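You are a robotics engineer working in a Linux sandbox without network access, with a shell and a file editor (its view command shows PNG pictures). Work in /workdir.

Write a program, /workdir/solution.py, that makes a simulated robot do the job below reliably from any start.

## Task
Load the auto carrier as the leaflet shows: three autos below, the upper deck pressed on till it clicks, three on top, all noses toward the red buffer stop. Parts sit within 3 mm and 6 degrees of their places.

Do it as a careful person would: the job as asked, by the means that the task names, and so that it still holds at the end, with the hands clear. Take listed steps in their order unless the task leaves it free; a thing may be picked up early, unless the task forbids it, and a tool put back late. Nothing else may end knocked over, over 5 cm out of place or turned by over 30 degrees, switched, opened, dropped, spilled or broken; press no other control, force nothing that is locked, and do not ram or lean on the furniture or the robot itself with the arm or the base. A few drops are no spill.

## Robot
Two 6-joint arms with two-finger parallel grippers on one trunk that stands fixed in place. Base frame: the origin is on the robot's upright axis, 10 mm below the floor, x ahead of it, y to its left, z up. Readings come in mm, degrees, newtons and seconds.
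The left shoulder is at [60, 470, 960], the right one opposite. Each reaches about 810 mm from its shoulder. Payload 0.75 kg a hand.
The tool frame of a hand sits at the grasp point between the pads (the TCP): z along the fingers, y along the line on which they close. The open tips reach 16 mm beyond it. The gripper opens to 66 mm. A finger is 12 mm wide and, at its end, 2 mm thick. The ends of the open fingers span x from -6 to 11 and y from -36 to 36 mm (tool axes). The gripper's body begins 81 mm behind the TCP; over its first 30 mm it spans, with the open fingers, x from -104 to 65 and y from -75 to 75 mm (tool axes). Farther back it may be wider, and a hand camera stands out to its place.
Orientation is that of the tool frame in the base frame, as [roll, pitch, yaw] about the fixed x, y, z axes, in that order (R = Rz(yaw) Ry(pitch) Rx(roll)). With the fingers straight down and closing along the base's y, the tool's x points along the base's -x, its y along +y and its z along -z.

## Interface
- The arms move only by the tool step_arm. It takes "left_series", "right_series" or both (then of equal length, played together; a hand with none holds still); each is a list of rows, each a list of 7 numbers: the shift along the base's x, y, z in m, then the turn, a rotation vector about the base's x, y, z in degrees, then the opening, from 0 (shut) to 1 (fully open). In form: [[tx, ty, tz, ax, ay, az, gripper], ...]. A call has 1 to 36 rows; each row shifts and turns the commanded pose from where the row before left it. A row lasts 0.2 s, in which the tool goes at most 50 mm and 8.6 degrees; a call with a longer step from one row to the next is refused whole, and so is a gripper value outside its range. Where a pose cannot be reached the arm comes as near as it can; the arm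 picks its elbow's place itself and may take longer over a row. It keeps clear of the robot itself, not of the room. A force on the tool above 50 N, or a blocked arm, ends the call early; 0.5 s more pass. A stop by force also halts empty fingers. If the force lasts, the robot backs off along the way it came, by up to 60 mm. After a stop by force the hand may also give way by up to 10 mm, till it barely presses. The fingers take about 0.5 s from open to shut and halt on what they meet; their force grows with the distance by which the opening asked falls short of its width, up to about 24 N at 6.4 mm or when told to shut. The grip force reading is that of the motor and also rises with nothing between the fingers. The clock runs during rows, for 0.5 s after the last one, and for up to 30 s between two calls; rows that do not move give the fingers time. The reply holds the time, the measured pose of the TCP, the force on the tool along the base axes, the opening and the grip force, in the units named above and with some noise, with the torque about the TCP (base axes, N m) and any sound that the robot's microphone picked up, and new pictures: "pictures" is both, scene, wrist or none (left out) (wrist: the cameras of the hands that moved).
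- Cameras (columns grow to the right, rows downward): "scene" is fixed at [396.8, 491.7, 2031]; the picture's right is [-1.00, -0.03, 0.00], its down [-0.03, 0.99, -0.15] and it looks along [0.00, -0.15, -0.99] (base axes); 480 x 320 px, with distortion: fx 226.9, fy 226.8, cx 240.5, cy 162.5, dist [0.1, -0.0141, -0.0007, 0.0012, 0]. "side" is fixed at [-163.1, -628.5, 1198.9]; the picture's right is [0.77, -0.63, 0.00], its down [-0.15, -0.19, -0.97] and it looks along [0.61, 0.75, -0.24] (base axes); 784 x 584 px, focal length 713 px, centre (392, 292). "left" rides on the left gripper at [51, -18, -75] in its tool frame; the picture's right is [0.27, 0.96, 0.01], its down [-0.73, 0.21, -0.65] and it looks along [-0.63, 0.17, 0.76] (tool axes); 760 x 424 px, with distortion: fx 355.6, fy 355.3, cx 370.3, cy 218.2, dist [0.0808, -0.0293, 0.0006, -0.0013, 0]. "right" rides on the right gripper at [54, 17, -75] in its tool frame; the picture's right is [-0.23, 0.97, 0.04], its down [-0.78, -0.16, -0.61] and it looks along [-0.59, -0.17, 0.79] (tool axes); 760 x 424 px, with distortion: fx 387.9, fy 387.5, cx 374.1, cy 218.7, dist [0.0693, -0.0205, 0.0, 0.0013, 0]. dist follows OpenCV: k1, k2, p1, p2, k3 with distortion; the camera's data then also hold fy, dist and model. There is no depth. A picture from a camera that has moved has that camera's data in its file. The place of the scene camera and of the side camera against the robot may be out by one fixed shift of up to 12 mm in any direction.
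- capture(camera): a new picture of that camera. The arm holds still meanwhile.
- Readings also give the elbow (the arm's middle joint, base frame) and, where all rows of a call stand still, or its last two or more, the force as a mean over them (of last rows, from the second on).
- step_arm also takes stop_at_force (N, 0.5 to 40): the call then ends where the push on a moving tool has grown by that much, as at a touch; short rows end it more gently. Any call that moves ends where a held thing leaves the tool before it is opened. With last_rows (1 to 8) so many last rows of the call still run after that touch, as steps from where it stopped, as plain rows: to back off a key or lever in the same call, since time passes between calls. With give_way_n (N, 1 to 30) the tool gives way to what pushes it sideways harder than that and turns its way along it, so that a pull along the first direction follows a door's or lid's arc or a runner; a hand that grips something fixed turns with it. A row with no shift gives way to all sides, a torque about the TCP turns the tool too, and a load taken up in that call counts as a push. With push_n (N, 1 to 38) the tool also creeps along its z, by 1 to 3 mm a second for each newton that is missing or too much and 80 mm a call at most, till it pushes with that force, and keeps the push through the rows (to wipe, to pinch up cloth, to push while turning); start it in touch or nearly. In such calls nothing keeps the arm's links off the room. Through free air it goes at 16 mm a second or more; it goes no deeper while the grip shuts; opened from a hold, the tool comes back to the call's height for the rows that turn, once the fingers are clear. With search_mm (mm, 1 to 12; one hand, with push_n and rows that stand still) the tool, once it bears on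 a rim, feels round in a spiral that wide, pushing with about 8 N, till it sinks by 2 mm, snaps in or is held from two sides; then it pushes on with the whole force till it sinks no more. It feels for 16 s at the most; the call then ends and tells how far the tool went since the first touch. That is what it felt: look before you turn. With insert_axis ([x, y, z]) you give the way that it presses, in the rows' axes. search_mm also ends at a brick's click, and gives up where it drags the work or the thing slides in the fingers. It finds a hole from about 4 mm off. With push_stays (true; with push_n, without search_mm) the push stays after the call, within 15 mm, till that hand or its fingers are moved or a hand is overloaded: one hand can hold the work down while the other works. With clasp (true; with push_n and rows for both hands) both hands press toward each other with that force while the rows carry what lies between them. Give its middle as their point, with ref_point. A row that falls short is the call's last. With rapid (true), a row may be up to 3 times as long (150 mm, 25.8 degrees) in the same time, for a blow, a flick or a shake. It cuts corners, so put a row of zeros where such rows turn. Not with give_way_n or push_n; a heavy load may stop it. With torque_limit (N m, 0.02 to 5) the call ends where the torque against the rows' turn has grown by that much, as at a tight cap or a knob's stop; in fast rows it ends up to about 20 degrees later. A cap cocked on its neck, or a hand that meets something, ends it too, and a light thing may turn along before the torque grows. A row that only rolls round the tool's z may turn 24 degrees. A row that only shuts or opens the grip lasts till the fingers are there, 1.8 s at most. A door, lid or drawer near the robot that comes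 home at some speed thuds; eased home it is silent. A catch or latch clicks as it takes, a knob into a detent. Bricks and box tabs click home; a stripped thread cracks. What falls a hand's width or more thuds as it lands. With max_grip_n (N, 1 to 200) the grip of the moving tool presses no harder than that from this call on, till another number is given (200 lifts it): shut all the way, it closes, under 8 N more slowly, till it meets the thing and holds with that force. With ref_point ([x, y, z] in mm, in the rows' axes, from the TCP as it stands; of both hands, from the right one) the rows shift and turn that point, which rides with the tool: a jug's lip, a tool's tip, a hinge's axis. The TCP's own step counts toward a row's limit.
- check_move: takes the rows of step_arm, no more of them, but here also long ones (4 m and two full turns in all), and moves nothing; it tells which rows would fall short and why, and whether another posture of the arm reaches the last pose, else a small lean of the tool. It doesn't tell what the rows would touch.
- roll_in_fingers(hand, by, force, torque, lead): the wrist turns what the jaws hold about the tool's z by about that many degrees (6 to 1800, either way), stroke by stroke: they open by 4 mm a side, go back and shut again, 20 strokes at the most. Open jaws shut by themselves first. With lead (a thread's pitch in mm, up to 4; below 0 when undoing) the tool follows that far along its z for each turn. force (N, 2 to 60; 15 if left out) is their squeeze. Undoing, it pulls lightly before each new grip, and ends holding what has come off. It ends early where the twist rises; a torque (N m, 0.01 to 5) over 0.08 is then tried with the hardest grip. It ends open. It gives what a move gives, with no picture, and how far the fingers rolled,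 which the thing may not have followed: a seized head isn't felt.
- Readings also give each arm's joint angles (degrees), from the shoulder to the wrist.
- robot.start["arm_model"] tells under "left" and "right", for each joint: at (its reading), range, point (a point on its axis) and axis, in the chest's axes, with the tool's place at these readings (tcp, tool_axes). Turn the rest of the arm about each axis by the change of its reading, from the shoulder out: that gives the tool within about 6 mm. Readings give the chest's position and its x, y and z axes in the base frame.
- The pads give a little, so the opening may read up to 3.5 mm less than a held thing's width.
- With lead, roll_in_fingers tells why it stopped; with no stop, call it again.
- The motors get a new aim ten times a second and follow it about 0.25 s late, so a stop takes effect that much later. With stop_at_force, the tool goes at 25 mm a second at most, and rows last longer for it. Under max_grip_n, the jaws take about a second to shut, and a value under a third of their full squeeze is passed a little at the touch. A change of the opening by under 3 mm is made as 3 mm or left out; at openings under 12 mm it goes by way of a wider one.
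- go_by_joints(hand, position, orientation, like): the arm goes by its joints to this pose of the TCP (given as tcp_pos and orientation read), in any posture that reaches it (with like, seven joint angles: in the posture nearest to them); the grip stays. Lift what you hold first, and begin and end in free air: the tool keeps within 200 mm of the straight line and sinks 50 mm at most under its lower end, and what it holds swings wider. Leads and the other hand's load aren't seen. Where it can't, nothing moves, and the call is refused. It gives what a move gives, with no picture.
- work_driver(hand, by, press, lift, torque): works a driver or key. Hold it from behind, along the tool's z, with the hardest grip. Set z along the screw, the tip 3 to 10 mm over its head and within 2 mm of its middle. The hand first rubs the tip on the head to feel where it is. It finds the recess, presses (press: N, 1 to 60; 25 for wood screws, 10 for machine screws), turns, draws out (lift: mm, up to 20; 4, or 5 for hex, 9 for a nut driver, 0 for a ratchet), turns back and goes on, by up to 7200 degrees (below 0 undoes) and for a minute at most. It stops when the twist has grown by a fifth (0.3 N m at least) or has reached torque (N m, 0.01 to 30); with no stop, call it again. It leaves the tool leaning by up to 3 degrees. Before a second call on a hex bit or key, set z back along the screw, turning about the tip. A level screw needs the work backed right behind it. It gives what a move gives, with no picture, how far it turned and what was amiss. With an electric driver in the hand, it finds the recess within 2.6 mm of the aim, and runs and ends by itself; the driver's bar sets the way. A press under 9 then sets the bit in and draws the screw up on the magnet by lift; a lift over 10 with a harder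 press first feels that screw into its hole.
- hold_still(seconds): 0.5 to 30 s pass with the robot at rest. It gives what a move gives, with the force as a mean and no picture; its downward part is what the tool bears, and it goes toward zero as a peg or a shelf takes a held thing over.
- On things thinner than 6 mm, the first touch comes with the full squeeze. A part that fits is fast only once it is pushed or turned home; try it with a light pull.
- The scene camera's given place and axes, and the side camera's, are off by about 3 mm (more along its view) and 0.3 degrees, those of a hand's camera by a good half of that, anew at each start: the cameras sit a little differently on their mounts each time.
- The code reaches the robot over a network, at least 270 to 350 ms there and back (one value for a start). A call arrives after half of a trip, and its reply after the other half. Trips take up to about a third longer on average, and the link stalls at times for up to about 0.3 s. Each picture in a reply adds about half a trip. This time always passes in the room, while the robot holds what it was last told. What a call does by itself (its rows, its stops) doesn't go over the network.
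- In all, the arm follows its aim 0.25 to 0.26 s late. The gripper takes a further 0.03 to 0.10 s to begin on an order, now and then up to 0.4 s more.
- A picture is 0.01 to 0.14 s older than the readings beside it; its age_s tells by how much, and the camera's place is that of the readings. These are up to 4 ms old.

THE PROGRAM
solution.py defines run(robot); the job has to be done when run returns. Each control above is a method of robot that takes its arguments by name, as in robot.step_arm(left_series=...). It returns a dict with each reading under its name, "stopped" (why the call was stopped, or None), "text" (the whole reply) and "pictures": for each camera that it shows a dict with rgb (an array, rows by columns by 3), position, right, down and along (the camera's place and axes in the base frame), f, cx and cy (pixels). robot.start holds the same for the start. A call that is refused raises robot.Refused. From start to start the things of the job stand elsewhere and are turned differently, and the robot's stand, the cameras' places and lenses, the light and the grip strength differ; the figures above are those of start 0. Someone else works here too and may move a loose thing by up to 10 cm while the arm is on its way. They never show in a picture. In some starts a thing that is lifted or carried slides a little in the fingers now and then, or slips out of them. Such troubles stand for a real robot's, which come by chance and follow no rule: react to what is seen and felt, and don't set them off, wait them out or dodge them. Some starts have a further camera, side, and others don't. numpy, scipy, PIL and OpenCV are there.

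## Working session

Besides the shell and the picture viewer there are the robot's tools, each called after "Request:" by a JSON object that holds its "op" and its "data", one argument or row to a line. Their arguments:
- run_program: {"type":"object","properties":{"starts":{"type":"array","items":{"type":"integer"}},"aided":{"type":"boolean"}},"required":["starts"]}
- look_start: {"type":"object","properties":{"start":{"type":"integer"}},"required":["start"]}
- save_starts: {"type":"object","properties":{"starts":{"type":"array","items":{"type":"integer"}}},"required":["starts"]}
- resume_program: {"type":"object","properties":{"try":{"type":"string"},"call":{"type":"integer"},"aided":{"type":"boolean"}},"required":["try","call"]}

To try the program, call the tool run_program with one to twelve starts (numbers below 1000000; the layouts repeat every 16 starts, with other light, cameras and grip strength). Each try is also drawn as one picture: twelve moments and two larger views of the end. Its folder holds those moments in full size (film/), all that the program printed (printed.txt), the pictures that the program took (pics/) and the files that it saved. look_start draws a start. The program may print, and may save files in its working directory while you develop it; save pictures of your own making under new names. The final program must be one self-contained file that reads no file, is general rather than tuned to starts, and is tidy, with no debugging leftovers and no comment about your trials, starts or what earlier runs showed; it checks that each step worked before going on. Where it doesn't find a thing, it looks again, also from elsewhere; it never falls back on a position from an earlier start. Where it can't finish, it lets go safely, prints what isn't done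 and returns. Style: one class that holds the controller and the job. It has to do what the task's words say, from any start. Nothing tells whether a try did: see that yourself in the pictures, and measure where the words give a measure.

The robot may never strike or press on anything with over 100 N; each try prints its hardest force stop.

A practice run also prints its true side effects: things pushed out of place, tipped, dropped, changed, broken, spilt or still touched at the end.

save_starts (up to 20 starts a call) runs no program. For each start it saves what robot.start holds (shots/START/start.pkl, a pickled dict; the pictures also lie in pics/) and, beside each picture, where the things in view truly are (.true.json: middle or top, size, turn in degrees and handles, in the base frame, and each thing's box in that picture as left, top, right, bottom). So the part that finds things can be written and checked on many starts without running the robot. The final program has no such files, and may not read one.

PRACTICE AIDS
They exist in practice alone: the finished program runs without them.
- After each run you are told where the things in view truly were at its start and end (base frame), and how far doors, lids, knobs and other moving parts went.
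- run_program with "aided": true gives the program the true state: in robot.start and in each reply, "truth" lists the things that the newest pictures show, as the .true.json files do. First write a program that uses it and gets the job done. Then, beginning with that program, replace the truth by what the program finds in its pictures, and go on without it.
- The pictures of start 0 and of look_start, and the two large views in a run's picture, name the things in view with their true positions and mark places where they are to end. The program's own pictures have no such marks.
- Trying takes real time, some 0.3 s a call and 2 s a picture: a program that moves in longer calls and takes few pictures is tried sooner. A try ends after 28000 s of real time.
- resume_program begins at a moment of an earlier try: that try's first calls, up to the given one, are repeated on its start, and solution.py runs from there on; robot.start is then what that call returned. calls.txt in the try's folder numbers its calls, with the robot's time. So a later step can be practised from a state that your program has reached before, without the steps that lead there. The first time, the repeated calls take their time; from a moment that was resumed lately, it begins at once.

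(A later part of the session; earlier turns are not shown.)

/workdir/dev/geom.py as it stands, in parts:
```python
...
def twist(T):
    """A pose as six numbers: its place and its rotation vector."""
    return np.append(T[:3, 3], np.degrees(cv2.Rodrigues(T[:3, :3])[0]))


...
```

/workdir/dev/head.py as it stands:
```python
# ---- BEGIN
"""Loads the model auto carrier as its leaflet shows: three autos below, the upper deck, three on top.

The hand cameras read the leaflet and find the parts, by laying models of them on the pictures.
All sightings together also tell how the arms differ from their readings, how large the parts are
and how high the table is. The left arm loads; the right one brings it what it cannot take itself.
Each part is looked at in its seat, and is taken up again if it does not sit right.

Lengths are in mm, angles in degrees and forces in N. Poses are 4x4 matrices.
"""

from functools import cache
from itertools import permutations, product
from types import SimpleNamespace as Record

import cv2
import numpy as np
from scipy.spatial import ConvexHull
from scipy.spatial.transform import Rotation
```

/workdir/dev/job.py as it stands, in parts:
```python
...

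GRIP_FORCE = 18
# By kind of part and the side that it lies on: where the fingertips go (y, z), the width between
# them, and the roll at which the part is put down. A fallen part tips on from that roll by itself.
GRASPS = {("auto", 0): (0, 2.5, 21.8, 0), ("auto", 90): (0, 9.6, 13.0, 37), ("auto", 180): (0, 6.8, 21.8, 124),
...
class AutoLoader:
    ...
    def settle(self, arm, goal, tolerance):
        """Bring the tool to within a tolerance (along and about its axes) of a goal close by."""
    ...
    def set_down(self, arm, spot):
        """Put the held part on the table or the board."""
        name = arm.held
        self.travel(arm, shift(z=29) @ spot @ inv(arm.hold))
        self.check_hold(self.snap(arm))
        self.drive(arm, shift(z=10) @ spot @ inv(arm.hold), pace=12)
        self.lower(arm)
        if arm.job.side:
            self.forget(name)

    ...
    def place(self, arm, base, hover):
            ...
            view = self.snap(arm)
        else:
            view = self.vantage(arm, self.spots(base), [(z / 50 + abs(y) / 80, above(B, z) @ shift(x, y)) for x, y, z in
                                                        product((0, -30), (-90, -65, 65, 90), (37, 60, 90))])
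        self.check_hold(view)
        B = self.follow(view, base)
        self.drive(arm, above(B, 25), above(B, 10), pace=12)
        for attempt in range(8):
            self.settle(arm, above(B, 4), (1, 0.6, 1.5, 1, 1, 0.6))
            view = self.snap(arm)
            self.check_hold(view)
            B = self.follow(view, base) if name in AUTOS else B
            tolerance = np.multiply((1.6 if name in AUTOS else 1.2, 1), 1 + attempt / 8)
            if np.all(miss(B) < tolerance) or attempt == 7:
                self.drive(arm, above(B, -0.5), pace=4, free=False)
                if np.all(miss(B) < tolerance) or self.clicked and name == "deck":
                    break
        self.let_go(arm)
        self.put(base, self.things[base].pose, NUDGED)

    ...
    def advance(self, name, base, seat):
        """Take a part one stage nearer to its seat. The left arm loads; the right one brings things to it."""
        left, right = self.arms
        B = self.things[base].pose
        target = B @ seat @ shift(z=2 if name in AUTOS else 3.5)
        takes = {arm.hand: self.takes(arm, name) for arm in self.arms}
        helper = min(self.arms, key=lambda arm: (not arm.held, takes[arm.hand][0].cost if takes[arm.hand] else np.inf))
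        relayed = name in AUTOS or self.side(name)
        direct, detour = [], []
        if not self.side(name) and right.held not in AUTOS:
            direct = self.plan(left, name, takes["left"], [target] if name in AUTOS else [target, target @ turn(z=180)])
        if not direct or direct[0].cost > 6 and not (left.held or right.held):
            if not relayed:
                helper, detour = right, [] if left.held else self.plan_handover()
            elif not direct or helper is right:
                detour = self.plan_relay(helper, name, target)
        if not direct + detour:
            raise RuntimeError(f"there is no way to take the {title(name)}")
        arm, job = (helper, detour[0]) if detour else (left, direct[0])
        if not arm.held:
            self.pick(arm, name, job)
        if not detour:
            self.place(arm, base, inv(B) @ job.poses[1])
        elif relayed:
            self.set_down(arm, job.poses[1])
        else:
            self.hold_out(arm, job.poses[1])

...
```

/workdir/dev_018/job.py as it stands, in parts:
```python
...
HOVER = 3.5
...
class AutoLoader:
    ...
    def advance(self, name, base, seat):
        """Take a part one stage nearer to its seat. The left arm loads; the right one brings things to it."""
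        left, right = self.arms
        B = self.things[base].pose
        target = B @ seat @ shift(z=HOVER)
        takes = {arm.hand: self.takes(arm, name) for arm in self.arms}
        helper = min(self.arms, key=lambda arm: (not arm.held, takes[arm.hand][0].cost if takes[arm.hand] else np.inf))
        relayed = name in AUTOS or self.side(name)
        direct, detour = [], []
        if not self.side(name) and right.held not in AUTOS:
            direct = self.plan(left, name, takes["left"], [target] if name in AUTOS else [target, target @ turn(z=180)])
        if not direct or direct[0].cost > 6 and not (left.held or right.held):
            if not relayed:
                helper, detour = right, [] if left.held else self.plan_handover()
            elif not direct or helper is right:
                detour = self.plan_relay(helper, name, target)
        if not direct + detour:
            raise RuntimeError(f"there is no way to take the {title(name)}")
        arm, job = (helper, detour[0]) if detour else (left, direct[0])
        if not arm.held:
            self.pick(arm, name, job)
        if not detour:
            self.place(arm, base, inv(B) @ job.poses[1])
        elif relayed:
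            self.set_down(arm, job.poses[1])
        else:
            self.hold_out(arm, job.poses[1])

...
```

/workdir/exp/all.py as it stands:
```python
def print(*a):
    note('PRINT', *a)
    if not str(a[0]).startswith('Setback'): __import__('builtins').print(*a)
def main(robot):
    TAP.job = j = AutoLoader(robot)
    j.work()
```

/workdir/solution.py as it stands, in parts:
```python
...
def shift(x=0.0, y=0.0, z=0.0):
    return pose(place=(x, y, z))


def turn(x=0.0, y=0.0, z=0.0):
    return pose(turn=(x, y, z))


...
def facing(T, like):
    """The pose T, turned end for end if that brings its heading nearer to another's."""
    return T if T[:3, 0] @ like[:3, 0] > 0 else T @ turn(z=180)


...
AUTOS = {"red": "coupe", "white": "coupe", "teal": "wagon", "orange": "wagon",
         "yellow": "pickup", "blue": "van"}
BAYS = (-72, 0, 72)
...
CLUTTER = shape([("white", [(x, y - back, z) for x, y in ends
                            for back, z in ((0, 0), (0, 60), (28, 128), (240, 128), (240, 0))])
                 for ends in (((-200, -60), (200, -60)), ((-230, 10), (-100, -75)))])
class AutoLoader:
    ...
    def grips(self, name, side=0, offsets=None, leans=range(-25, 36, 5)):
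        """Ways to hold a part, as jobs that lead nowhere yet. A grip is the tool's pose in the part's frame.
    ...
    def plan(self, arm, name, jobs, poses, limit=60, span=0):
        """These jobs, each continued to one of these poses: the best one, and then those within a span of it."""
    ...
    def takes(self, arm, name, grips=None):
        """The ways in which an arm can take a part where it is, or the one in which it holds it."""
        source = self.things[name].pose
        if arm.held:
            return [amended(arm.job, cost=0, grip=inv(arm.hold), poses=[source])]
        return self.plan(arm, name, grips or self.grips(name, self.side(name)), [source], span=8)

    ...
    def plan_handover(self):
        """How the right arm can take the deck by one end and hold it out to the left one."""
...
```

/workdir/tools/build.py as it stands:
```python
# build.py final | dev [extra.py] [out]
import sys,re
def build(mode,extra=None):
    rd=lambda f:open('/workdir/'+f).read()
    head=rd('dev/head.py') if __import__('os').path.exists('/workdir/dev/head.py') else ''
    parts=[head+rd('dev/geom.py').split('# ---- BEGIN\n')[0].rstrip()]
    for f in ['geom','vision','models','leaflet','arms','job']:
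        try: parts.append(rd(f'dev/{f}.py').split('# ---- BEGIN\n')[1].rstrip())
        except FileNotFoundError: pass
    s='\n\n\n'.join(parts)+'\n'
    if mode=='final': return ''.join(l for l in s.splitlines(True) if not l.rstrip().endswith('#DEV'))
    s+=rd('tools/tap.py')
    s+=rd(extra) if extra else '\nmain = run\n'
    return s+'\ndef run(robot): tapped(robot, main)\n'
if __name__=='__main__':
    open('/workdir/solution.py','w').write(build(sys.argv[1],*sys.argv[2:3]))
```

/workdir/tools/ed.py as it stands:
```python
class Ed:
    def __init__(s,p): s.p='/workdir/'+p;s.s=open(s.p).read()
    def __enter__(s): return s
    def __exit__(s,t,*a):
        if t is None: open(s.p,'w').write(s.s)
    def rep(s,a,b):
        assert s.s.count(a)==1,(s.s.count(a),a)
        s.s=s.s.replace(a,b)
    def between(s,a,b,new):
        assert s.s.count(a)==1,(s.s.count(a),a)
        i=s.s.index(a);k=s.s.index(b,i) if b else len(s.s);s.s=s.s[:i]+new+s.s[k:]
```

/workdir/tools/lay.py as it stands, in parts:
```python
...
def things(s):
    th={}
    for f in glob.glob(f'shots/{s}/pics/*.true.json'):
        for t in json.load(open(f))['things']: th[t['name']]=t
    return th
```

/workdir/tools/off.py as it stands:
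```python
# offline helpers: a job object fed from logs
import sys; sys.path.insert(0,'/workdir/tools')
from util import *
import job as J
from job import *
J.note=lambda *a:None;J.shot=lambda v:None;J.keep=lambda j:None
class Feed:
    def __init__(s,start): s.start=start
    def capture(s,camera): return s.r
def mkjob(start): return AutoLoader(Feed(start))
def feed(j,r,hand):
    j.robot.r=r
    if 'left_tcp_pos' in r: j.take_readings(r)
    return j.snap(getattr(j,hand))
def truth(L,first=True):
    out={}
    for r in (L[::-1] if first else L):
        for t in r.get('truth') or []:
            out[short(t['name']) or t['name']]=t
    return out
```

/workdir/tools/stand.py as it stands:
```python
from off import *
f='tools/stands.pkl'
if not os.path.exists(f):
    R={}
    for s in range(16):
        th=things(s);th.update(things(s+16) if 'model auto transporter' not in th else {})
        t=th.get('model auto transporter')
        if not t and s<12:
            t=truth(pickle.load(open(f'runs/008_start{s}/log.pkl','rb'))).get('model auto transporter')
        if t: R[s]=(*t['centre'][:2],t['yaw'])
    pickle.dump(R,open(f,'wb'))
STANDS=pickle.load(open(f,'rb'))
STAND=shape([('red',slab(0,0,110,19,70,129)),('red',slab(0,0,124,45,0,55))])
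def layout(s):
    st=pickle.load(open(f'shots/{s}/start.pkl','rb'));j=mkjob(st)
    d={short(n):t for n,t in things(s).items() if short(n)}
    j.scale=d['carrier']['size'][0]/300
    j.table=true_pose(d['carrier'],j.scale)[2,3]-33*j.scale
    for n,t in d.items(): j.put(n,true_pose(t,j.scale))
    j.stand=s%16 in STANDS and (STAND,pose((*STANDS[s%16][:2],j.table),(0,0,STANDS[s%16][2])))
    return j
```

```bash
cd /workdir; export OMP_NUM_THREADS=1 OPENBLAS_NUM_THREADS=1; sed -i -e '1d' -e '/^from functools/,$d' dev/head.py; python3 tools/build.py dev exp/all.py; head -14 solution.py | tail -6; cat > tools/p3.py <<'E'
from stand import *
for s in range(16):
    j=layout(s)
    j.fixtures["clutter"] = CLUTTER, facing(j.things["deck"].pose, turn(z=90))
    C=j.things['carrier'].pose;c=lambda p:'%.0f'%p[0].cost if p else '-'
    a=j.plan(j.left,'deck',j.takes(j.left,'deck'),[C,C@turn(z=180)]);b=j.plan_handover()
    print(s,'deck',c(a),c(b),'bays',*[c(j.plan(j.left,'red',j.grips('red'),[U@shift(x,0,z)])) for U in (C,C@turn(z=180)) for z in (2,24) for x in BAYS],'takes',*[c(j.takes(j.right,n)) for n in AUTOS])
E
cd tools; python3 p3.py
```

```text
"""

from functools import cache
from itertools import permutations, product
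from types import SimpleNamespace as Record
Traceback (most recent call last):
  File "/workdir/tools/p3.py", line 1, in <module>
    from stand import *
  File "/workdir/tools/stand.py", line 9, in <module>
    t=truth(pickle.load(open(f'runs/008_start{s}/log.pkl','rb'))).get('model auto transporter')
                        ~~~~^^^^^^^^^^^^^^^^^^^^^^^^^^^^^^^^^^^
FileNotFoundError: [Errno 2] No such file or directory: 'runs/008_start0/log.pkl'
```

```bash
cd /workdir; export OMP_NUM_THREADS=1 OPENBLAS_NUM_THREADS=1; python3 tools/p3.py
```

```text
0 deck - 3 bays 6 6 6 0 0 0 6 6 6 0 0 0 takes 0 1 3 - 0 0
1 deck 2 4 bays 4 4 4 0 0 0 4 4 4 0 0 0 takes 1 0 1 2 1 0
2 deck - 4 bays 6 6 6 0 0 0 6 6 6 0 0 0 takes 0 4 0 0 0 1
3 deck - 18 bays 4 4 4 0 0 0 5 4 4 0 0 0 takes 3 0 0 3 1 2
4 deck 6 4 bays 4 3 3 0 0 0 3 3 4 0 0 0 takes 0 0 0 1 0 0
5 deck - 8 bays 6 5 4 1 0 0 4 5 6 0 0 1 takes 0 0 5 0 3 2
6 deck 13 6 bays 3 3 3 0 0 0 3 3 3 0 0 0 takes 0 3 0 0 0 2
7 deck - 3 bays 5 5 5 0 0 0 5 5 5 0 0 0 takes 0 0 0 0 1 0
8 deck - 3 bays 6 6 6 0 0 0 6 6 6 0 0 0 takes 0 0 1 0 0 0
9 deck - 7 bays 4 4 5 0 0 0 4 4 5 0 0 0 takes 0 1 0 6 0 0
10 deck - 3 bays 4 4 5 0 0 1 5 5 4 1 1 0 takes 0 2 0 0 1 2
11 deck 6 3 bays 6 6 6 0 0 0 6 6 6 0 0 0 takes 0 0 1 0 0 0
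12 deck 25 3 bays 5 5 5 1 0 0 5 5 5 0 0 0 takes 0 0 0 0 0 0
13 deck - 3 bays 4 4 4 0 0 0 5 4 4 0 0 0 takes 0 0 0 0 0 0
14 deck 15 3 bays 3 3 4 0 0 0 4 3 3 0 0 0 takes 0 0 0 0 3 0
15 deck - 3 bays 4 5 6 0 1 2 6 5 4 3 1 1 takes 0 0 0 0 0 1
```

```bash
cd /workdir; export OMP_NUM_THREADS=1 OPENBLAS_NUM_THREADS=1; cat > /tmp/e.py <<'E'
import sys; sys.path.insert(0,'/workdir/tools')
from ed import Ed
with Ed('dev/job.py') as e:
    e.rep('target = B @ seat @ shift(z=2 if name in AUTOS else 3.5)','target = B @ seat @ shift(z=HOVER)')
    e.rep('GRIP_FORCE = 18\n','GRIP_FORCE = 18\nHOVER = 3.5\n')
    e.rep('''        name = arm.held

        def above(B, height):''','''        name = arm.held
        sink = 1.8 if name in AUTOS else 0.5

        def above(B, height):''')
    e.rep('self.settle(arm, above(B, 4), (1,','self.settle(arm, above(B, 4.5 - sink), (1,')
    e.rep('above(B, -0.5)','above(B, -sink)')
E
python3 /tmp/e.py; cat > tools/p4.py <<'E'
from stand import *
j=layout(0);j.fixtures["clutter"] = CLUTTER, facing(j.things["deck"].pose, turn(z=90))
print(twist(j.things['orange'].pose).round(),[p.cost for p in j.takes(j.left,'orange')[:1]])
E
python3 tools/p4.py; python3 tools/build.py dev exp/all.py; python3 -c "import solution"; cp -r dev dev_019
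```

```text
[478.  52. 813.   0.   0. -50.] [np.float64(1.6400000000000001)]
```

Request:
{"op": "run_program", "data": {
  "starts": [44,45,46,47,48,49,50,51,52,53,54,56],
  "aided": true
}}

```text
start 44: the program ran to its end; ended at 628 s after 304 calls; force stops 0; side effects: none; picture: runs/019_start44/film.png
truly, at the start (base frame, mm): auto carrier middle [491.0, 179.0, 820.0], turned -127.0 degrees; red model coupe middle [369.0, -32.0, 815.0], turned 73.0 degrees; orange model wagon middle [412.0, -275.0, 815.0], turned -20.0 degrees; yellow model pickup middle [411.0, -30.0, 815.0], turned -85.0 degrees; blue model van middle [439.0, -118.0, 815.0], turned 105.0 degrees; white model coupe middle [460.0, -214.0, 815.0], turned 171.0 degrees; teal model wagon middle [397.0, -127.0, 815.0], turned 94.0 degrees; upper deck middle [516.0, -129.0, 820.0], turned 99.0 degrees; board of autos middle [456.0, -138.0, 804.0], turned -81.0 degrees; tweezer leg middle [646.0, -129.0, 805.0], turned to -0.0 degrees (shut 0.0, open 3.0); model auto transporter middle [678.0, -322.0, 890.0], turned -91.0 degrees; steel tweezers middle [653.0, -130.0, 802.0], turned 174.0 degrees; painting stand middle [678.0, -322.0, 855.0], turned -91.0 degrees; sliding door of the long model boxcar middle [675.0, 166.0, 834.0], slid to 0.0 (shut 0.0, open 26.0); long model boxcar middle [691.0, 164.0, 830.0], turned -98.0 degrees; plain end truck of the long model boxcar middle [682.0, 98.0, 810.0], turned to 0.0 degrees (shut -15.0, open 15.0)
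truly, at the end (base frame, mm): auto carrier middle [491.0, 179.0, 820.0], turned -127.0 degrees; red model coupe middle [534.0, 235.0, 843.0], turned -127.0 degrees; orange model wagon middle [492.0, 179.0, 843.0], turned -128.0 degrees; yellow model pickup middle [449.0, 123.0, 843.0], turned -127.0 degrees; blue model van middle [533.0, 235.0, 865.0], turned -127.0 degrees; white model coupe middle [491.0, 178.0, 865.0], turned -127.0 degrees; teal model wagon middle [449.0, 123.0, 865.0], turned -127.0 degrees; upper deck middle [491.0, 179.0, 848.0], turned -127.0 degrees; board of autos middle [456.0, -139.0, 804.0], turned -80.0 degrees; model auto transporter middle [678.0, -322.0, 890.0], turned -91.0 degrees; auto carrier leaflet middle [550.0, 565.0, 927.0], turned -98.0 degrees; painting stand middle [678.0, -322.0, 855.0], turned -91.0 degrees
truly, parts that move: tweezer leg turns from 0 (shut) to 3 (open) degrees: -0 at the start, -0 to -0 on the way, -0 at the end; sliding door of the long model boxcar slides from 0 (shut) to 26 (open) mm: 0 at the start, 0 to 0 on the way, 0 at the end; plain end truck of the long model boxcar turns from -15 (shut) to 15 (open) degrees: 0 at the start, 0 to 0 on the way, 0 at the end; outer plain end wheelset of the long model boxcar turns from 0 (shut) to 360 (open) degrees: 0 at the start, 0 to 0 on the way, 0 at the end; inner brake end wheelset of the long model boxcar turns from 0 (shut) to 360 (open) degrees: 0 at the start, 0 to 0 on the way, 0 at the end; brake end truck of the long model boxcar turns from -15 (shut) to 15 (open) degrees: 0 at the start, 0 to 0 on the way, 0 at the end; inner plain end wheelset of the long model boxcar turns from 0 (shut) to 360 (open) degrees: 0 at the start, 0 to 0 on the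 way, 0 at the end; outer plain end wheelset of the roofwalk model box turns from 0 (shut) to 360 (open) degrees: 0 at the start, 0 to 0 on the way, 0 at the end
The carrier is loaded.
calls 304 pics 80 real 807 cpu 74

start 45: the program ran to its end; ended at 855 s after 372 calls; force stops 0; side effects: none; picture: runs/019_start45/film.png
truly, at the start (base frame, mm): auto carrier middle [466.0, 274.0, 824.0], turned -3.0 degrees; red model coupe middle [360.0, -55.0, 817.0], turned 146.0 degrees; orange model wagon middle [400.0, -295.0, 817.0], turned 105.0 degrees; yellow model pickup middle [408.0, -208.0, 817.0], turned -153.0 degrees; blue model van middle [378.0, -149.0, 817.0], turned -38.0 degrees; white model coupe middle [322.0, -248.0, 817.0], turned -127.0 degrees; teal model wagon middle [425.0, -90.0, 817.0], turned 58.0 degrees; upper deck middle [494.0, -116.0, 822.0], turned -105.0 degrees; board of autos middle [409.0, -170.0, 805.0], turned -95.0 degrees; model auto transporter middle [586.0, -310.0, 904.0], turned -97.0 degrees; painting stand middle [586.0, -310.0, 864.0], turned -97.0 degrees; tweezer leg middle [632.0, -144.0, 807.0], turned to -0.0 degrees (shut 0.0, open 3.0); sliding door of the long model boxcar middle [624.0, 201.0, 834.0], slid to 0.0 (shut 0.0, open 24.0); steel tweezers middle [640.0, -145.0, 804.0], turned 172.0 degrees; long model boxcar middle [640.0, 200.0, 831.0], turned -94.0 degrees; plain end truck of the long model boxcar middle [636.0, 137.0, 811.0], turned to 0.0 degrees (shut -15.0, open 15.0)
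truly, at the end (base frame, mm): auto carrier middle [468.0, 273.0, 824.0], turned -3.0 degrees; red model coupe middle [393.0, 277.0, 848.0], turned -4.0 degrees; orange model wagon middle [467.0, 272.0, 849.0], turned -3.0 degrees; yellow model pickup middle [541.0, 269.0, 849.0], turned -3.0 degrees; blue model van middle [392.0, 276.0, 871.0], turned -3.0 degrees; white model coupe middle [467.0, 273.0, 872.0], turned -3.0 degrees; teal model wagon middle [541.0, 270.0, 873.0], turned -3.0 degrees; upper deck middle [467.0, 273.0, 854.0], turned -3.0 degrees; board of autos middle [409.0, -170.0, 805.0], turned -95.0 degrees; model auto transporter middle [586.0, -310.0, 904.0], turned -97.0 degrees; painting stand middle [586.0, -310.0, 864.0], turned -97.0 degrees; auto carrier leaflet middle [470.0, 586.0, 931.0], turned -94.0 degrees; kit box lid middle [567.0, -581.0, 849.0], turned -99.0 degrees; sliding door of the long model boxcar middle [624.0, 201.0, 834.0], slid to 0.0 (shut 0.0, open 24.0); kit box middle [567.0, -581.0, 831.0], turned -99.0 degrees; long model boxcar middle [640.0, 200.0, 831.0], turned -94.0 degrees
truly, parts that move: tweezer leg turns from 0 (shut) to 3 (open) degrees: -0 at the start, -0 to -0 on the way, -0 at the end; sliding door of the long model boxcar slides from 0 (shut) to 24 (open) mm: 0 at the start, 0 to 0 on the way, 0 at the end; plain end truck of the long model boxcar turns from -15 (shut) to 15 (open) degrees: 0 at the start, 0 to 0 on the way, -0 at the end; brake end truck of the long model boxcar turns from -15 (shut) to 15 (open) degrees: -0 at the start, -0 to -0 on the way, 0 at the end; inner plain end wheelset of the long model boxcar turns from 0 (shut) to 360 (open) degrees: 0 at the start, 0 to 0.1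 on the way, 0.1 at the end; outer plain end wheelset of the long model boxcar turns from 0 (shut) to 360 (open) degrees: 0 at the start, 0 to 0.1 on the way, 0.1 at the end
The carrier is loaded.
calls 372 pics 97 real 995 cpu 102

start 46: the program ran to its end; ended at 618 s after 269 calls; force stops 0; side effects: none; picture: runs/019_start46/film.png
truly, at the start (base frame, mm): auto carrier middle [468.0, 225.0, 826.0], turned -5.0 degrees; red model coupe middle [321.0, -71.0, 817.0], turned -40.0 degrees; orange model wagon middle [321.0, -150.0, 819.0], turned 46.0 degrees; yellow model pickup middle [362.0, -230.0, 819.0], turned -156.0 degrees; blue model van middle [300.0, -236.0, 819.0], turned 109.0 degrees; white model coupe middle [339.0, 28.0, 818.0], turned 26.0 degrees; teal model wagon middle [388.0, -14.0, 819.0], turned -85.0 degrees; upper deck middle [482.0, -59.0, 824.0], turned -117.0 degrees; board of autos middle [398.0, -120.0, 808.0], turned -96.0 degrees; model auto transporter middle [591.0, -229.0, 893.0], turned -97.0 degrees; sliding door of the long model boxcar middle [626.0, 219.0, 839.0], slid to -0.0 (shut 0.0, open 26.0); long model boxcar middle [642.0, 216.0, 835.0], turned -98.0 degrees; plain end truck of the long model boxcar middle [633.0, 150.0, 815.0], turned to 0.0 degrees (shut -15.0, open 15.0); painting stand middle [591.0, -229.0, 859.0], turned -97.0 degrees; roofwalk model boxcar middle [677.0, 196.0, 834.0], turned -98.0 degrees; brake end truck of the long model boxcar middle [652.0, 283.0, 815.0], turned to 0.0 degrees (shut -15.0, open 15.0)
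truly, at the end (base frame, mm): auto carrier middle [468.0, 225.0, 826.0], turned -5.0 degrees; red model coupe middle [399.0, 232.0, 848.0], turned -5.0 degrees; orange model wagon middle [468.0, 225.0, 848.0], turned -5.0 degrees; yellow model pickup middle [537.0, 219.0, 849.0], turned -5.0 degrees; blue model van middle [399.0, 231.0, 869.0], turned -6.0 degrees; white model coupe middle [468.0, 225.0, 870.0], turned -5.0 degrees; teal model wagon middle [537.0, 218.0, 871.0], turned -5.0 degrees; upper deck middle [468.0, 225.0, 853.0], turned -5.0 degrees; board of autos middle [398.0, -120.0, 808.0], turned -96.0 degrees; model auto transporter middle [591.0, -229.0, 893.0], turned -97.0 degrees; kit box lid middle [531.0, -510.0, 852.0], turned -63.0 degrees; kit box middle [531.0, -510.0, 834.0], turned -63.0 degrees; painting stand middle [591.0, -229.0, 859.0], turned -97.0 degrees; resin floor casting middle [662.0, -305.0, 807.0], turned -101.0 degrees
truly, parts that move: sliding door of the long model boxcar slides from 0 (shut) to 26 (open) mm: -0 at the start, -0 to -0 on the way, 0 at the end; plain end truck of the long model boxcar turns from -15 (shut) to 15 (open) degrees: 0 at the start, 0 to 0 on the way, 0 at the end; brake end truck of the long model boxcar turns from -15 (shut) to 15 (open) degrees: 0 at the start, 0 to 0 on the way, 0 at the end; tweezer leg turns from 0 (shut) to 3 (open) degrees: -0 at the start, -0 to -0 on the way, -0 at the end; outer brake end wheelset of the long model boxcar turns from 0 (shut) to 360 (open) degrees: 0 at the start, 0 to 0.1 on the way, 0.1 at the end; inner brake end wheelset of the long model boxcar turns from 0 (shut) to 360 (open) degrees: 0 at the start, 0 to 0 on the way, 0 at the end; outer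 brake end wheelset of the roofwalk model box turns from 0 (shut) to 360 (open) degrees: 0 at the start, 0 to 0.1 on the way, 0.1 at the end; outer plain end wheelset of the long model boxcar turns from 0 (shut) to 360 (open) degrees: 0 at the start, 0 to 0 on the way, 0 at the end
The carrier is loaded.
calls 269 pics 75 real 776 cpu 81

start 47: the program ran to its end; ended at 680 s after 290 calls; force stops 0; side effects: none; picture: runs/019_start47/film.png
truly, at the start (base frame, mm): auto carrier middle [543.0, 137.0, 813.0], turned 21.0 degrees; red model coupe middle [455.0, -123.0, 806.0], turned 95.0 degrees; teal model wagon middle [409.0, -15.0, 806.0], turned 23.0 degrees; yellow model pickup middle [380.0, -133.0, 806.0], turned 78.0 degrees; blue model van middle [488.0, -17.0, 806.0], turned -157.0 degrees; white model coupe middle [424.0, -213.0, 806.0], turned -82.0 degrees; orange model wagon middle [371.0, -204.0, 806.0], turned 71.0 degrees; upper deck middle [514.0, -156.0, 810.0], turned -114.0 degrees; board of autos middle [449.0, -136.0, 795.0], turned -107.0 degrees; sliding door of the long model boxcar middle [703.0, 157.0, 824.0], slid to 0.0 (shut 0.0, open 24.0); model auto transporter middle [620.0, -263.0, 890.0], turned -114.0 degrees; long model boxcar middle [719.0, 153.0, 820.0], turned -104.0 degrees; plain end truck of the long model boxcar middle [704.0, 92.0, 801.0], turned to 0.0 degrees (shut -15.0, open 15.0)
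truly, at the end (base frame, mm): auto carrier middle [543.0, 137.0, 813.0], turned 21.0 degrees; red model coupe middle [476.0, 112.0, 835.0], turned 21.0 degrees; teal model wagon middle [543.0, 137.0, 836.0], turned 21.0 degrees; yellow model pickup middle [609.0, 162.0, 837.0], turned 21.0 degrees; blue model van middle [476.0, 112.0, 857.0], turned 21.0 degrees; white model coupe middle [543.0, 138.0, 858.0], turned 21.0 degrees; orange model wagon middle [609.0, 162.0, 859.0], turned 21.0 degrees; upper deck middle [543.0, 137.0, 841.0], turned 21.0 degrees; board of autos middle [449.0, -135.0, 795.0], turned -107.0 degrees; model auto transporter middle [620.0, -263.0, 890.0], turned -114.0 degrees; painting stand middle [620.0, -263.0, 852.0], turned -114.0 degrees; kit box lid middle [578.0, -579.0, 839.0], turned -65.0 degrees
truly, parts that move: sliding door of the long model boxcar slides from 0 (shut) to 24 (open) mm: 0 at the start, 0 to 0 on the way, 0 at the end; plain end truck of the long model boxcar turns from -15 (shut) to 15 (open) degrees: 0 at the start, 0 to 0 on the way, -0 at the end; brake end truck of the long model boxcar turns from -15 (shut) to 15 (open) degrees: 0 at the start, 0 to 0 on the way, 0 at the end; tweezer leg turns from 0 (shut) to 3 (open) degrees: -0 at the start, -0 to -0 on the way, -0 at the end; inner plain end wheelset of the long model boxcar turns from 0 (shut) to 360 (open) degrees: 0 at the start, 0 to 0 on the way, 0 at the end; outer plain end wheelset of the long model boxcar turns from 0 (shut) to 360 (open) degrees: 0 at the start, 0 to 0 on the way, 0 at the end; outer plain end wheelset of the roofwalk model box turns from 0 (shut) to 360 (open) degrees: 0 at the start, 0 to 0 on the way, 0 at the end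; plain end truck of the roofwalk model boxcar turns from -15 (shut) to 15 (open) degrees: -0 at the start, -0 to -0 on the way, -0 at the end
The carrier is loaded.
calls 290 pics 78 real 830 cpu 75

start 48: the program ran to its end; ended at 567 s after 256 calls; force stops 0; side effects: none; picture: runs/019_start48/film.png
truly, at the start (base frame, mm): auto carrier middle [455.0, 220.0, 833.0], turned -134.0 degrees; red model coupe middle [410.0, -77.0, 824.0], turned -50.0 degrees; teal model wagon middle [473.0, -16.0, 824.0], turned -115.0 degrees; yellow model pickup middle [403.0, -151.0, 824.0], turned 81.0 degrees; blue model van middle [441.0, -183.0, 824.0], turned 70.0 degrees; white model coupe middle [391.0, 33.0, 822.0], turned -70.0 degrees; orange model wagon middle [478.0, 52.0, 822.0], turned -48.0 degrees; upper deck middle [544.0, -156.0, 830.0], turned -71.0 degrees; board of autos middle [468.0, -82.0, 813.0], turned -81.0 degrees; sliding door of the long model boxcar middle [603.0, 300.0, 842.0], slid to 0.0 (shut 0.0, open 24.0); long model boxcar middle [619.0, 303.0, 838.0], turned -79.0 degrees; model auto transporter middle [681.0, -150.0, 910.0], turned -74.0 degrees; brake end truck of the long model boxcar middle [607.0, 365.0, 819.0], turned to 0.0 degrees (shut -15.0, open 15.0); plain end truck of the long model boxcar middle [631.0, 240.0, 819.0], turned to 0.0 degrees (shut -15.0, open 15.0); outer plain end wheelset of the long model boxcar middle [633.0, 231.0, 818.0], turned to 0.0 degrees (shut 0.0, open 360.0); roofwalk model boxcar middle [658.0, 295.0, 838.0], turned -79.0 degrees
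truly, at the end (base frame, mm): auto carrier middle [455.0, 220.0, 833.0], turned -135.0 degrees; red model coupe middle [510.0, 275.0, 859.0], turned -135.0 degrees; teal model wagon middle [455.0, 220.0, 858.0], turned -134.0 degrees; yellow model pickup middle [401.0, 165.0, 857.0], turned -134.0 degrees; blue model van middle [509.0, 274.0, 883.0], turned -135.0 degrees; white model coupe middle [455.0, 219.0, 882.0], turned -135.0 degrees; orange model wagon middle [401.0, 165.0, 881.0], turned -134.0 degrees; upper deck middle [455.0, 220.0, 863.0], turned -135.0 degrees; board of autos middle [471.0, -83.0, 813.0], turned -82.0 degrees; sliding door of the long model boxcar middle [603.0, 299.0, 842.0], slid to 0.0 (shut 0.0, open 24.0); long model boxcar middle [619.0, 303.0, 838.0], turned -79.0 degrees; model auto transporter middle [681.0, -150.0, 910.0], turned -74.0 degrees; plain end truck of the long model boxcar middle [631.0, 240.0, 819.0], turned to 0.0 degrees (shut -15.0, open 15.0)
truly, parts that move: sliding door of the long model boxcar slides from 0 (shut) to 24 (open) mm: 0 at the start, 0 to 0 on the way, 0 at the end; brake end truck of the long model boxcar turns from -15 (shut) to 15 (open) degrees: 0 at the start, 0 to 0 on the way, 0 at the end; plain end truck of the long model boxcar turns from -15 (shut) to 15 (open) degrees: 0 at the start, 0 to 0 on the way, 0 at the end; outer plain end wheelset of the long model boxcar turns from 0 (shut) to 360 (open) degrees: 0 at the start, 0 to 0 on the way, 0 at the end; tweezer leg turns from 0 (shut) to 3 (open) degrees: -0 at the start, -0 to -0 on the way, -0 at the end; inner brake end wheelset of the long model boxcar turns from 0 (shut) to 360 (open) degrees: 0 at the start, 0 to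 0 on the way, 0 at the end; outer brake end wheelset of the long model boxcar turns from 0 (shut) to 360 (open) degrees: 0 at the start, 0 to 0 on the way, 0 at the end
The carrier is loaded.
calls 256 pics 71 real 719 cpu 73

start 49: the program ran to its end; ended at 506 s after 221 calls; force stops 0; side effects: none; picture: runs/019_start49/film.png
truly, at the start (base frame, mm): auto carrier middle [538.0, 337.0, 824.0], turned -103.0 degrees; red model coupe middle [411.0, -3.0, 819.0], turned -16.0 degrees; orange model wagon middle [432.0, 76.0, 819.0], turned 78.0 degrees; yellow model pickup middle [384.0, 60.0, 819.0], turned 95.0 degrees; blue model van middle [379.0, -56.0, 819.0], turned 66.0 degrees; white model coupe middle [411.0, -155.0, 819.0], turned -172.0 degrees; teal model wagon middle [453.0, -122.0, 819.0], turned -15.0 degrees; upper deck middle [500.0, 0.0, 823.0], turned 93.0 degrees; board of autos middle [439.0, -27.0, 808.0], turned -85.0 degrees; model auto transporter middle [608.0, -166.0, 898.0], turned -104.0 degrees; sliding door of the long model boxcar middle [655.0, 284.0, 838.0], slid to 0.0 (shut 0.0, open 25.0); long model boxcar middle [671.0, 282.0, 834.0], turned -97.0 degrees; painting stand middle [608.0, -166.0, 862.0], turned -104.0 degrees; brake end truck of the long model boxcar middle [679.0, 346.0, 815.0], turned to -0.0 degrees (shut -15.0, open 15.0); plain end truck of the long model boxcar middle [664.0, 219.0, 815.0], turned to 0.0 degrees (shut -15.0, open 15.0); roofwalk model boxcar middle [706.0, 263.0, 834.0], turned -97.0 degrees
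truly, at the end (base frame, mm): auto carrier middle [538.0, 337.0, 824.0], turned -103.0 degrees; red model coupe middle [553.0, 403.0, 846.0], turned -104.0 degrees; orange model wagon middle [538.0, 337.0, 846.0], turned -103.0 degrees; yellow model pickup middle [523.0, 271.0, 846.0], turned -103.0 degrees; blue model van middle [553.0, 403.0, 867.0], turned -101.0 degrees; white model coupe middle [538.0, 337.0, 867.0], turned -103.0 degrees; teal model wagon middle [522.0, 271.0, 867.0], turned -103.0 degrees; upper deck middle [538.0, 337.0, 851.0], turned -103.0 degrees; model auto transporter middle [608.0, -166.0, 898.0], turned -104.0 degrees; kit box lid middle [574.0, -489.0, 853.0], turned -77.0 degrees; kit box middle [574.0, -489.0, 834.0], turned -77.0 degrees; board of autos middle [440.0, -27.0, 808.0], turned -85.0 degrees; painting stand middle [608.0, -166.0, 862.0], turned -104.0 degrees
truly, parts that move: sliding door of the long model boxcar slides from 0 (shut) to 25 (open) mm: 0 at the start, 0 to 0 on the way, 0 at the end; brake end truck of the long model boxcar turns from -15 (shut) to 15 (open) degrees: -0 at the start, -0 to -0 on the way, -0 at the end; plain end truck of the long model boxcar turns from -15 (shut) to 15 (open) degrees: 0 at the start, 0 to 0 on the way, 0 at the end; tweezer leg turns from 0 (shut) to 3 (open) degrees: -0 at the start, -0 to -0 on the way, -0 at the end; outer plain end wheelset of the long model boxcar turns from 0 (shut) to 360 (open) degrees: 0 at the start, 0 to 0 on the way, 0 at the end; outer plain end wheelset of the roofwalk model box turns from 0 (shut) to 360 (open) degrees: 0 at the start, 0 to 0 on the way, 0 at the end; outer brake end wheelset of the long model boxcar turns from 0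 (shut) to 360 (open) degrees: 0 at the start, 0 to 0 on the way, 0 at the end; inner brake end wheelset of the long model boxcar turns from 0 (shut) to 360 (open) degrees: 0 at the start, 0 to 0 on the way, 0 at the end
The carrier is loaded.
calls 221 pics 61 real 644 cpu 62

start 50: the program ran to its end; ended at 771 s after 344 calls; force stops 0; side effects: none; picture: runs/019_start50/film.png
truly, at the start (base frame, mm): auto carrier middle [468.0, 168.0, 822.0], turned -94.0 degrees; red model coupe middle [519.0, -276.0, 816.0], turned 179.0 degrees; orange model wagon middle [510.0, -186.0, 816.0], turned 113.0 degrees; yellow model pickup middle [460.0, -230.0, 816.0], turned 111.0 degrees; blue model van middle [439.0, -89.0, 816.0], turned 43.0 degrees; white model coupe middle [501.0, -71.0, 816.0], turned 129.0 degrees; teal model wagon middle [449.0, -159.0, 816.0], turned 37.0 degrees; upper deck middle [572.0, -147.0, 821.0], turned 100.0 degrees; board of autos middle [511.0, -157.0, 805.0], turned -80.0 degrees; sliding door of the long model boxcar middle [639.0, 190.0, 834.0], slid to -0.0 (shut 0.0, open 24.0); long model boxcar middle [654.0, 193.0, 830.0], turned -79.0 degrees; plain end truck of the long model boxcar middle [667.0, 131.0, 811.0], turned to 0.0 degrees (shut -15.0, open 15.0); brake end truck of the long model boxcar middle [642.0, 255.0, 811.0], turned to -0.0 degrees (shut -15.0, open 15.0); model auto transporter middle [770.0, -266.0, 898.0], turned -92.0 degrees; roofwalk model boxcar middle [693.0, 185.0, 831.0], turned -79.0 degrees; tweezer leg middle [728.0, -82.0, 806.0], turned to -0.0 degrees (shut 0.0, open 3.0)
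truly, at the end (base frame, mm): auto carrier middle [468.0, 168.0, 822.0], turned -94.0 degrees; red model coupe middle [473.0, 241.0, 846.0], turned -94.0 degrees; orange model wagon middle [469.0, 167.0, 846.0], turned -94.0 degrees; yellow model pickup middle [462.0, 94.0, 846.0], turned -94.0 degrees; blue model van middle [472.0, 241.0, 869.0], turned -94.0 degrees; white model coupe middle [467.0, 167.0, 869.0], turned -94.0 degrees; teal model wagon middle [463.0, 94.0, 869.0], turned -94.0 degrees; upper deck middle [468.0, 168.0, 851.0], turned 86.0 degrees; board of autos middle [511.0, -162.0, 805.0], turned -80.0 degrees; auto carrier leaflet middle [377.0, 598.0, 931.0], turned -80.0 degrees
truly, parts that move: sliding door of the long model boxcar slides from 0 (shut) to 24 (open) mm: -0 at the start, -0 to -0 on the way, -0 at the end; plain end truck of the long model boxcar turns from -15 (shut) to 15 (open) degrees: 0 at the start, 0 to 0 on the way, 0 at the end; brake end truck of the long model boxcar turns from -15 (shut) to 15 (open) degrees: -0 at the start, -0 to -0 on the way, -0 at the end; tweezer leg turns from 0 (shut) to 3 (open) degrees: -0 at the start, -0 to -0 on the way, -0 at the end; outer brake end wheelset of the long model boxcar turns from 0 (shut) to 360 (open) degrees: 0 at the start, 0 to 0 on the way, 0 at the end; inner brake end wheelset of the long model boxcar turns from 0 (shut) to 360 (open) degrees: 0 at the start, 0 to 0 on the way, 0 at the end; inner plain end wheelset of the long model boxcar turns from 0 (shut) to 360 (open) degrees: 0 at the start, 0 to 0 on the way, 0 at the end; outer plain end wheelset of the long model boxcar turns from 0 (shut) to 360 (open) degrees: 0 at the start, 0 to 0 on the way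, 0 at the end
The carrier is loaded.
calls 344 pics 88 real 941 cpu 93

start 51: the program ran to its end; ended at 740 s after 326 calls; force stops 0; side effects: none; picture: runs/019_start51/film.png
truly, at the start (base frame, mm): auto carrier middle [518.0, 285.0, 813.0], turned -75.0 degrees; red model coupe middle [480.0, 1.0, 807.0], turned -75.0 degrees; teal model wagon middle [489.0, -139.0, 807.0], turned -83.0 degrees; yellow model pickup middle [566.0, -90.0, 807.0], turned 6.0 degrees; blue model van middle [484.0, -66.0, 807.0], turned -32.0 degrees; white model coupe middle [544.0, -194.0, 807.0], turned -177.0 degrees; orange model wagon middle [529.0, -30.0, 807.0], turned 98.0 degrees; upper deck middle [625.0, -61.0, 812.0], turned 99.0 degrees; sliding door of the long model boxcar middle [656.0, 280.0, 826.0], slid to -0.0 (shut 0.0, open 25.0); long model boxcar middle [672.0, 284.0, 823.0], turned -75.0 degrees; plain end truck of the long model boxcar middle [689.0, 221.0, 803.0], turned to 0.0 degrees (shut -15.0, open 15.0); brake end truck of the long model boxcar middle [655.0, 348.0, 803.0], turned to 0.0 degrees (shut -15.0, open 15.0); roofwalk model boxcar middle [711.0, 279.0, 822.0], turned -76.0 degrees; board of autos middle [558.0, -93.0, 796.0], turned -86.0 degrees; heavily chipped model boxcar middle [748.0, 289.0, 822.0], turned -76.0 degrees; paint-stained mixing cup middle [724.0, 388.0, 813.0], turned -76.0 degrees
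truly, at the end (base frame, mm): auto carrier middle [519.0, 285.0, 813.0], turned -75.0 degrees; red model coupe middle [499.0, 355.0, 836.0], turned -75.0 degrees; teal model wagon middle [518.0, 285.0, 836.0], turned -75.0 degrees; yellow model pickup middle [537.0, 216.0, 836.0], turned -75.0 degrees; blue model van middle [499.0, 355.0, 859.0], turned -75.0 degrees; white model coupe middle [519.0, 285.0, 859.0], turned -76.0 degrees; orange model wagon middle [537.0, 216.0, 859.0], turned -75.0 degrees; upper deck middle [519.0, 285.0, 841.0], turned 105.0 degrees; board of autos middle [558.0, -93.0, 796.0], turned -86.0 degrees
truly, parts that move: sliding door of the long model boxcar slides from 0 (shut) to 25 (open) mm: -0 at the start, -0 to -0 on the way, -0 at the end; plain end truck of the long model boxcar turns from -15 (shut) to 15 (open) degrees: 0 at the start, 0 to 0 on the way, 0 at the end; brake end truck of the long model boxcar turns from -15 (shut) to 15 (open) degrees: 0 at the start, 0 to 0 on the way, 0 at the end; tweezer leg turns from 0 (shut) to 3 (open) degrees: -0 at the start, -0 to -0 on the way, -0 at the end; outer plain end wheelset of the long model boxcar turns from 0 (shut) to 360 (open) degrees: 0 at the start, 0 to 0 on the way, 0 at the end; outer plain end wheelset of the roofwalk model box turns from 0 (shut) to 360 (open) degrees: 0 at the start, 0 to 0 on the way, 0 at the end; outer brake end wheelset of the long model boxcar turns from 0 (shut) to 360 (open) degrees: 0 at the start, 0 to 0 on the way, 0 at the end; inner brake end wheelset of the long model boxcar turns from 0 (shut) to 360 (open) degrees: 0 at the start, 0 to 0 on the way, 0 at the end
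The carrier is loaded.
calls 326 pics 85 real 907 cpu 104

start 52: the program ran to its end; ended at 438 s after 196 calls; force stops 0; side effects: none; picture: runs/019_start52/film.png
truly, at the start (base frame, mm): auto carrier middle [413.0, 278.0, 811.0], turned 162.0 degrees; red model coupe middle [386.0, -163.0, 806.0], turned -83.0 degrees; orange model wagon middle [400.0, 33.0, 806.0], turned -80.0 degrees; yellow model pickup middle [341.0, 44.0, 806.0], turned -132.0 degrees; blue model van middle [304.0, -140.0, 806.0], turned 121.0 degrees; white model coupe middle [323.0, -41.0, 806.0], turned -127.0 degrees; teal model wagon middle [386.0, -56.0, 806.0], turned -49.0 degrees; upper deck middle [453.0, -78.0, 810.0], turned 78.0 degrees; board of autos middle [390.0, -80.0, 795.0], turned -101.0 degrees; tweezer leg middle [564.0, -67.0, 797.0], turned to -0.0 degrees (shut 0.0, open 3.0); model auto transporter middle [585.0, -264.0, 885.0], turned -85.0 degrees; steel tweezers middle [571.0, -65.0, 794.0], turned -159.0 degrees; painting stand middle [585.0, -264.0, 849.0], turned -85.0 degrees; rod tube stopper middle [643.0, 111.0, 801.0], turned -76.0 degrees; sliding door of the long model boxcar middle [595.0, 336.0, 826.0], slid to -0.0 (shut 0.0, open 26.0); resin floor casting middle [695.0, -201.0, 794.0], turned -82.0 degrees
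truly, at the end (base frame, mm): auto carrier middle [414.0, 275.0, 811.0], turned 161.0 degrees; red model coupe middle [476.0, 254.0, 834.0], turned 161.0 degrees; orange model wagon middle [414.0, 275.0, 833.0], turned 161.0 degrees; yellow model pickup middle [350.0, 296.0, 833.0], turned 161.0 degrees; blue model van middle [476.0, 254.0, 855.0], turned 161.0 degrees; white model coupe middle [413.0, 275.0, 854.0], turned 161.0 degrees; teal model wagon middle [350.0, 296.0, 854.0], turned 162.0 degrees; upper deck middle [413.0, 275.0, 838.0], turned -19.0 degrees; model auto transporter middle [585.0, -264.0, 885.0], turned -85.0 degrees; board of autos middle [390.0, -80.0, 795.0], turned -101.0 degrees; painting stand middle [585.0, -264.0, 849.0], turned -85.0 degrees; sliding door of the long model boxcar middle [596.0, 335.0, 826.0], slid to 0.0 (shut 0.0, open 26.0); long model boxcar middle [612.0, 334.0, 822.0], turned -93.0 degrees; plain end truck of the long model boxcar middle [609.0, 268.0, 802.0], turned to -0.0 degrees (shut -15.0, open 15.0); auto carrier leaflet middle [418.0, 652.0, 915.0], turned -89.0 degrees
truly, parts that move: tweezer leg turns from 0 (shut) to 3 (open) degrees: -0 at the start, -0 to -0 on the way, -0 at the end; sliding door of the long model boxcar slides from 0 (shut) to 26 (open) mm: -0 at the start, -0 to -0 on the way, 0 at the end; plain end truck of the long model boxcar turns from -15 (shut) to 15 (open) degrees: 0 at the start, 0 to 0 on the way, -0 at the end; brake end truck of the long model boxcar turns from -15 (shut) to 15 (open) degrees: 0 at the start, 0 to 0 on the way, 0 at the end; outer brake end wheelset of the heavily chipped mo turns from 0 (shut) to 360 (open) degrees: 0 at the start, 0 to 0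 on the way, 0 at the end; outer plain end wheelset of the long model boxcar turns from 0 (shut) to 360 (open) degrees: 0 at the start, 0 to 0.1 on the way, 0.1 at the end; inner brake end wheelset of the long model boxcar turns from 0 (shut) to 360 (open) degrees: 0 at the start, 0 to 0.1 on the way, 0.1 at the end; inner plain end wheelset of the long model boxcar turns from 0 (shut) to 360 (open) degrees: 0 at the start, 0 to 0.1 on the way, 0.1 at the end
The carrier is loaded.
calls 196 pics 57 real 597 cpu 54

start 53: the program ran to its end; ended at 891 s after 304 calls; force stops 0; side effects: none; picture: runs/019_start53/film.png
truly, at the start (base frame, mm): auto carrier middle [474.0, 223.0, 825.0], turned 145.0 degrees; red model coupe middle [483.0, -235.0, 819.0], turned 53.0 degrees; teal model wagon middle [512.0, -25.0, 819.0], turned -22.0 degrees; yellow model pickup middle [442.0, -6.0, 819.0], turned 152.0 degrees; blue model van middle [515.0, -109.0, 819.0], turned 38.0 degrees; white model coupe middle [541.0, -164.0, 819.0], turned 4.0 degrees; orange model wagon middle [470.0, -165.0, 819.0], turned -138.0 degrees; upper deck middle [587.0, -83.0, 824.0], turned 99.0 degrees; board of autos middle [529.0, -93.0, 807.0], turned -81.0 degrees; sliding door of the long model boxcar middle [640.0, 281.0, 837.0], slid to 0.0 (shut 0.0, open 25.0); long model boxcar middle [656.0, 284.0, 833.0], turned -78.0 degrees; plain end truck of the long model boxcar middle [669.0, 221.0, 814.0], turned to 0.0 degrees (shut -15.0, open 15.0); brake end truck of the long model boxcar middle [642.0, 347.0, 814.0], turned to 0.0 degrees (shut -15.0, open 15.0); roofwalk model boxcar middle [695.0, 277.0, 833.0], turned -78.0 degrees; heavily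 chipped model boxcar middle [732.0, 285.0, 833.0], turned -78.0 degrees; paint-stained mixing cup middle [713.0, 385.0, 824.0], turned -79.0 degrees
truly, at the end (base frame, mm): auto carrier middle [532.0, 293.0, 824.0], turned 109.0 degrees; red model coupe middle [556.0, 226.0, 847.0], turned 110.0 degrees; teal model wagon middle [532.0, 293.0, 847.0], turned 109.0 degrees; yellow model pickup middle [504.0, 379.0, 849.0], turned 113.0 degrees; blue model van middle [515.0, -109.0, 819.0], turned 38.0 degrees; white model coupe middle [541.0, -164.0, 819.0], turned 4.0 degrees; orange model wagon middle [470.0, -165.0, 819.0], turned -138.0 degrees; upper deck middle [444.0, 98.0, 817.0], turned 28.0 degrees; board of autos middle [529.0, -93.0, 807.0], turned -81.0 degrees; sliding door of the long model boxcar middle [640.0, 281.0, 837.0], slid to 0.0 (shut 0.0, open 25.0)
truly, parts that move: sliding door of the long model boxcar slides from 0 (shut) to 25 (open) mm: 0 at the start, 0 to 0 on the way, 0 at the end; plain end truck of the long model boxcar turns from -15 (shut) to 15 (open) degrees: 0 at the start, 0 to 0 on the way, 0 at the end; brake end truck of the long model boxcar turns from -15 (shut) to 15 (open) degrees: 0 at the start, 0 to 0 on the way, 0 at the end; tweezer leg turns from 0 (shut) to 3 (open) degrees: -0 at the start, -0 to -0 on the way, -0 at the end; outer plain end wheelset of the long model boxcar turns from 0 (shut) to 360 (open) degrees: 0 at the start, 0 to 0 on the way, 0 at the end; inner brake end wheelset of the long model boxcar turns from 0 (shut) to 360 (open) degrees: 0 at the start, 0 to 0 on the way, 0 at the end; outer brake end wheelset of the long model boxcar turns from 0 (shut) to 360 (open) degrees: 0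 at the start, 0 to 0 on the way, 0 at the end; inner plain end wheelset of the long model boxcar turns from 0 (shut) to 360 (open) degrees: 0 at the start, 0 to 0 on the way, 0 at the end
Stopped, as the deck could not be put in its place. Not done: the upper deck, the autos on top.
calls 304 pics 108 real 1212 cpu 180

start 54: the program ran to its end; ended at 533 s after 238 calls; force stops 0; side effects: none; picture: runs/019_start54/film.png
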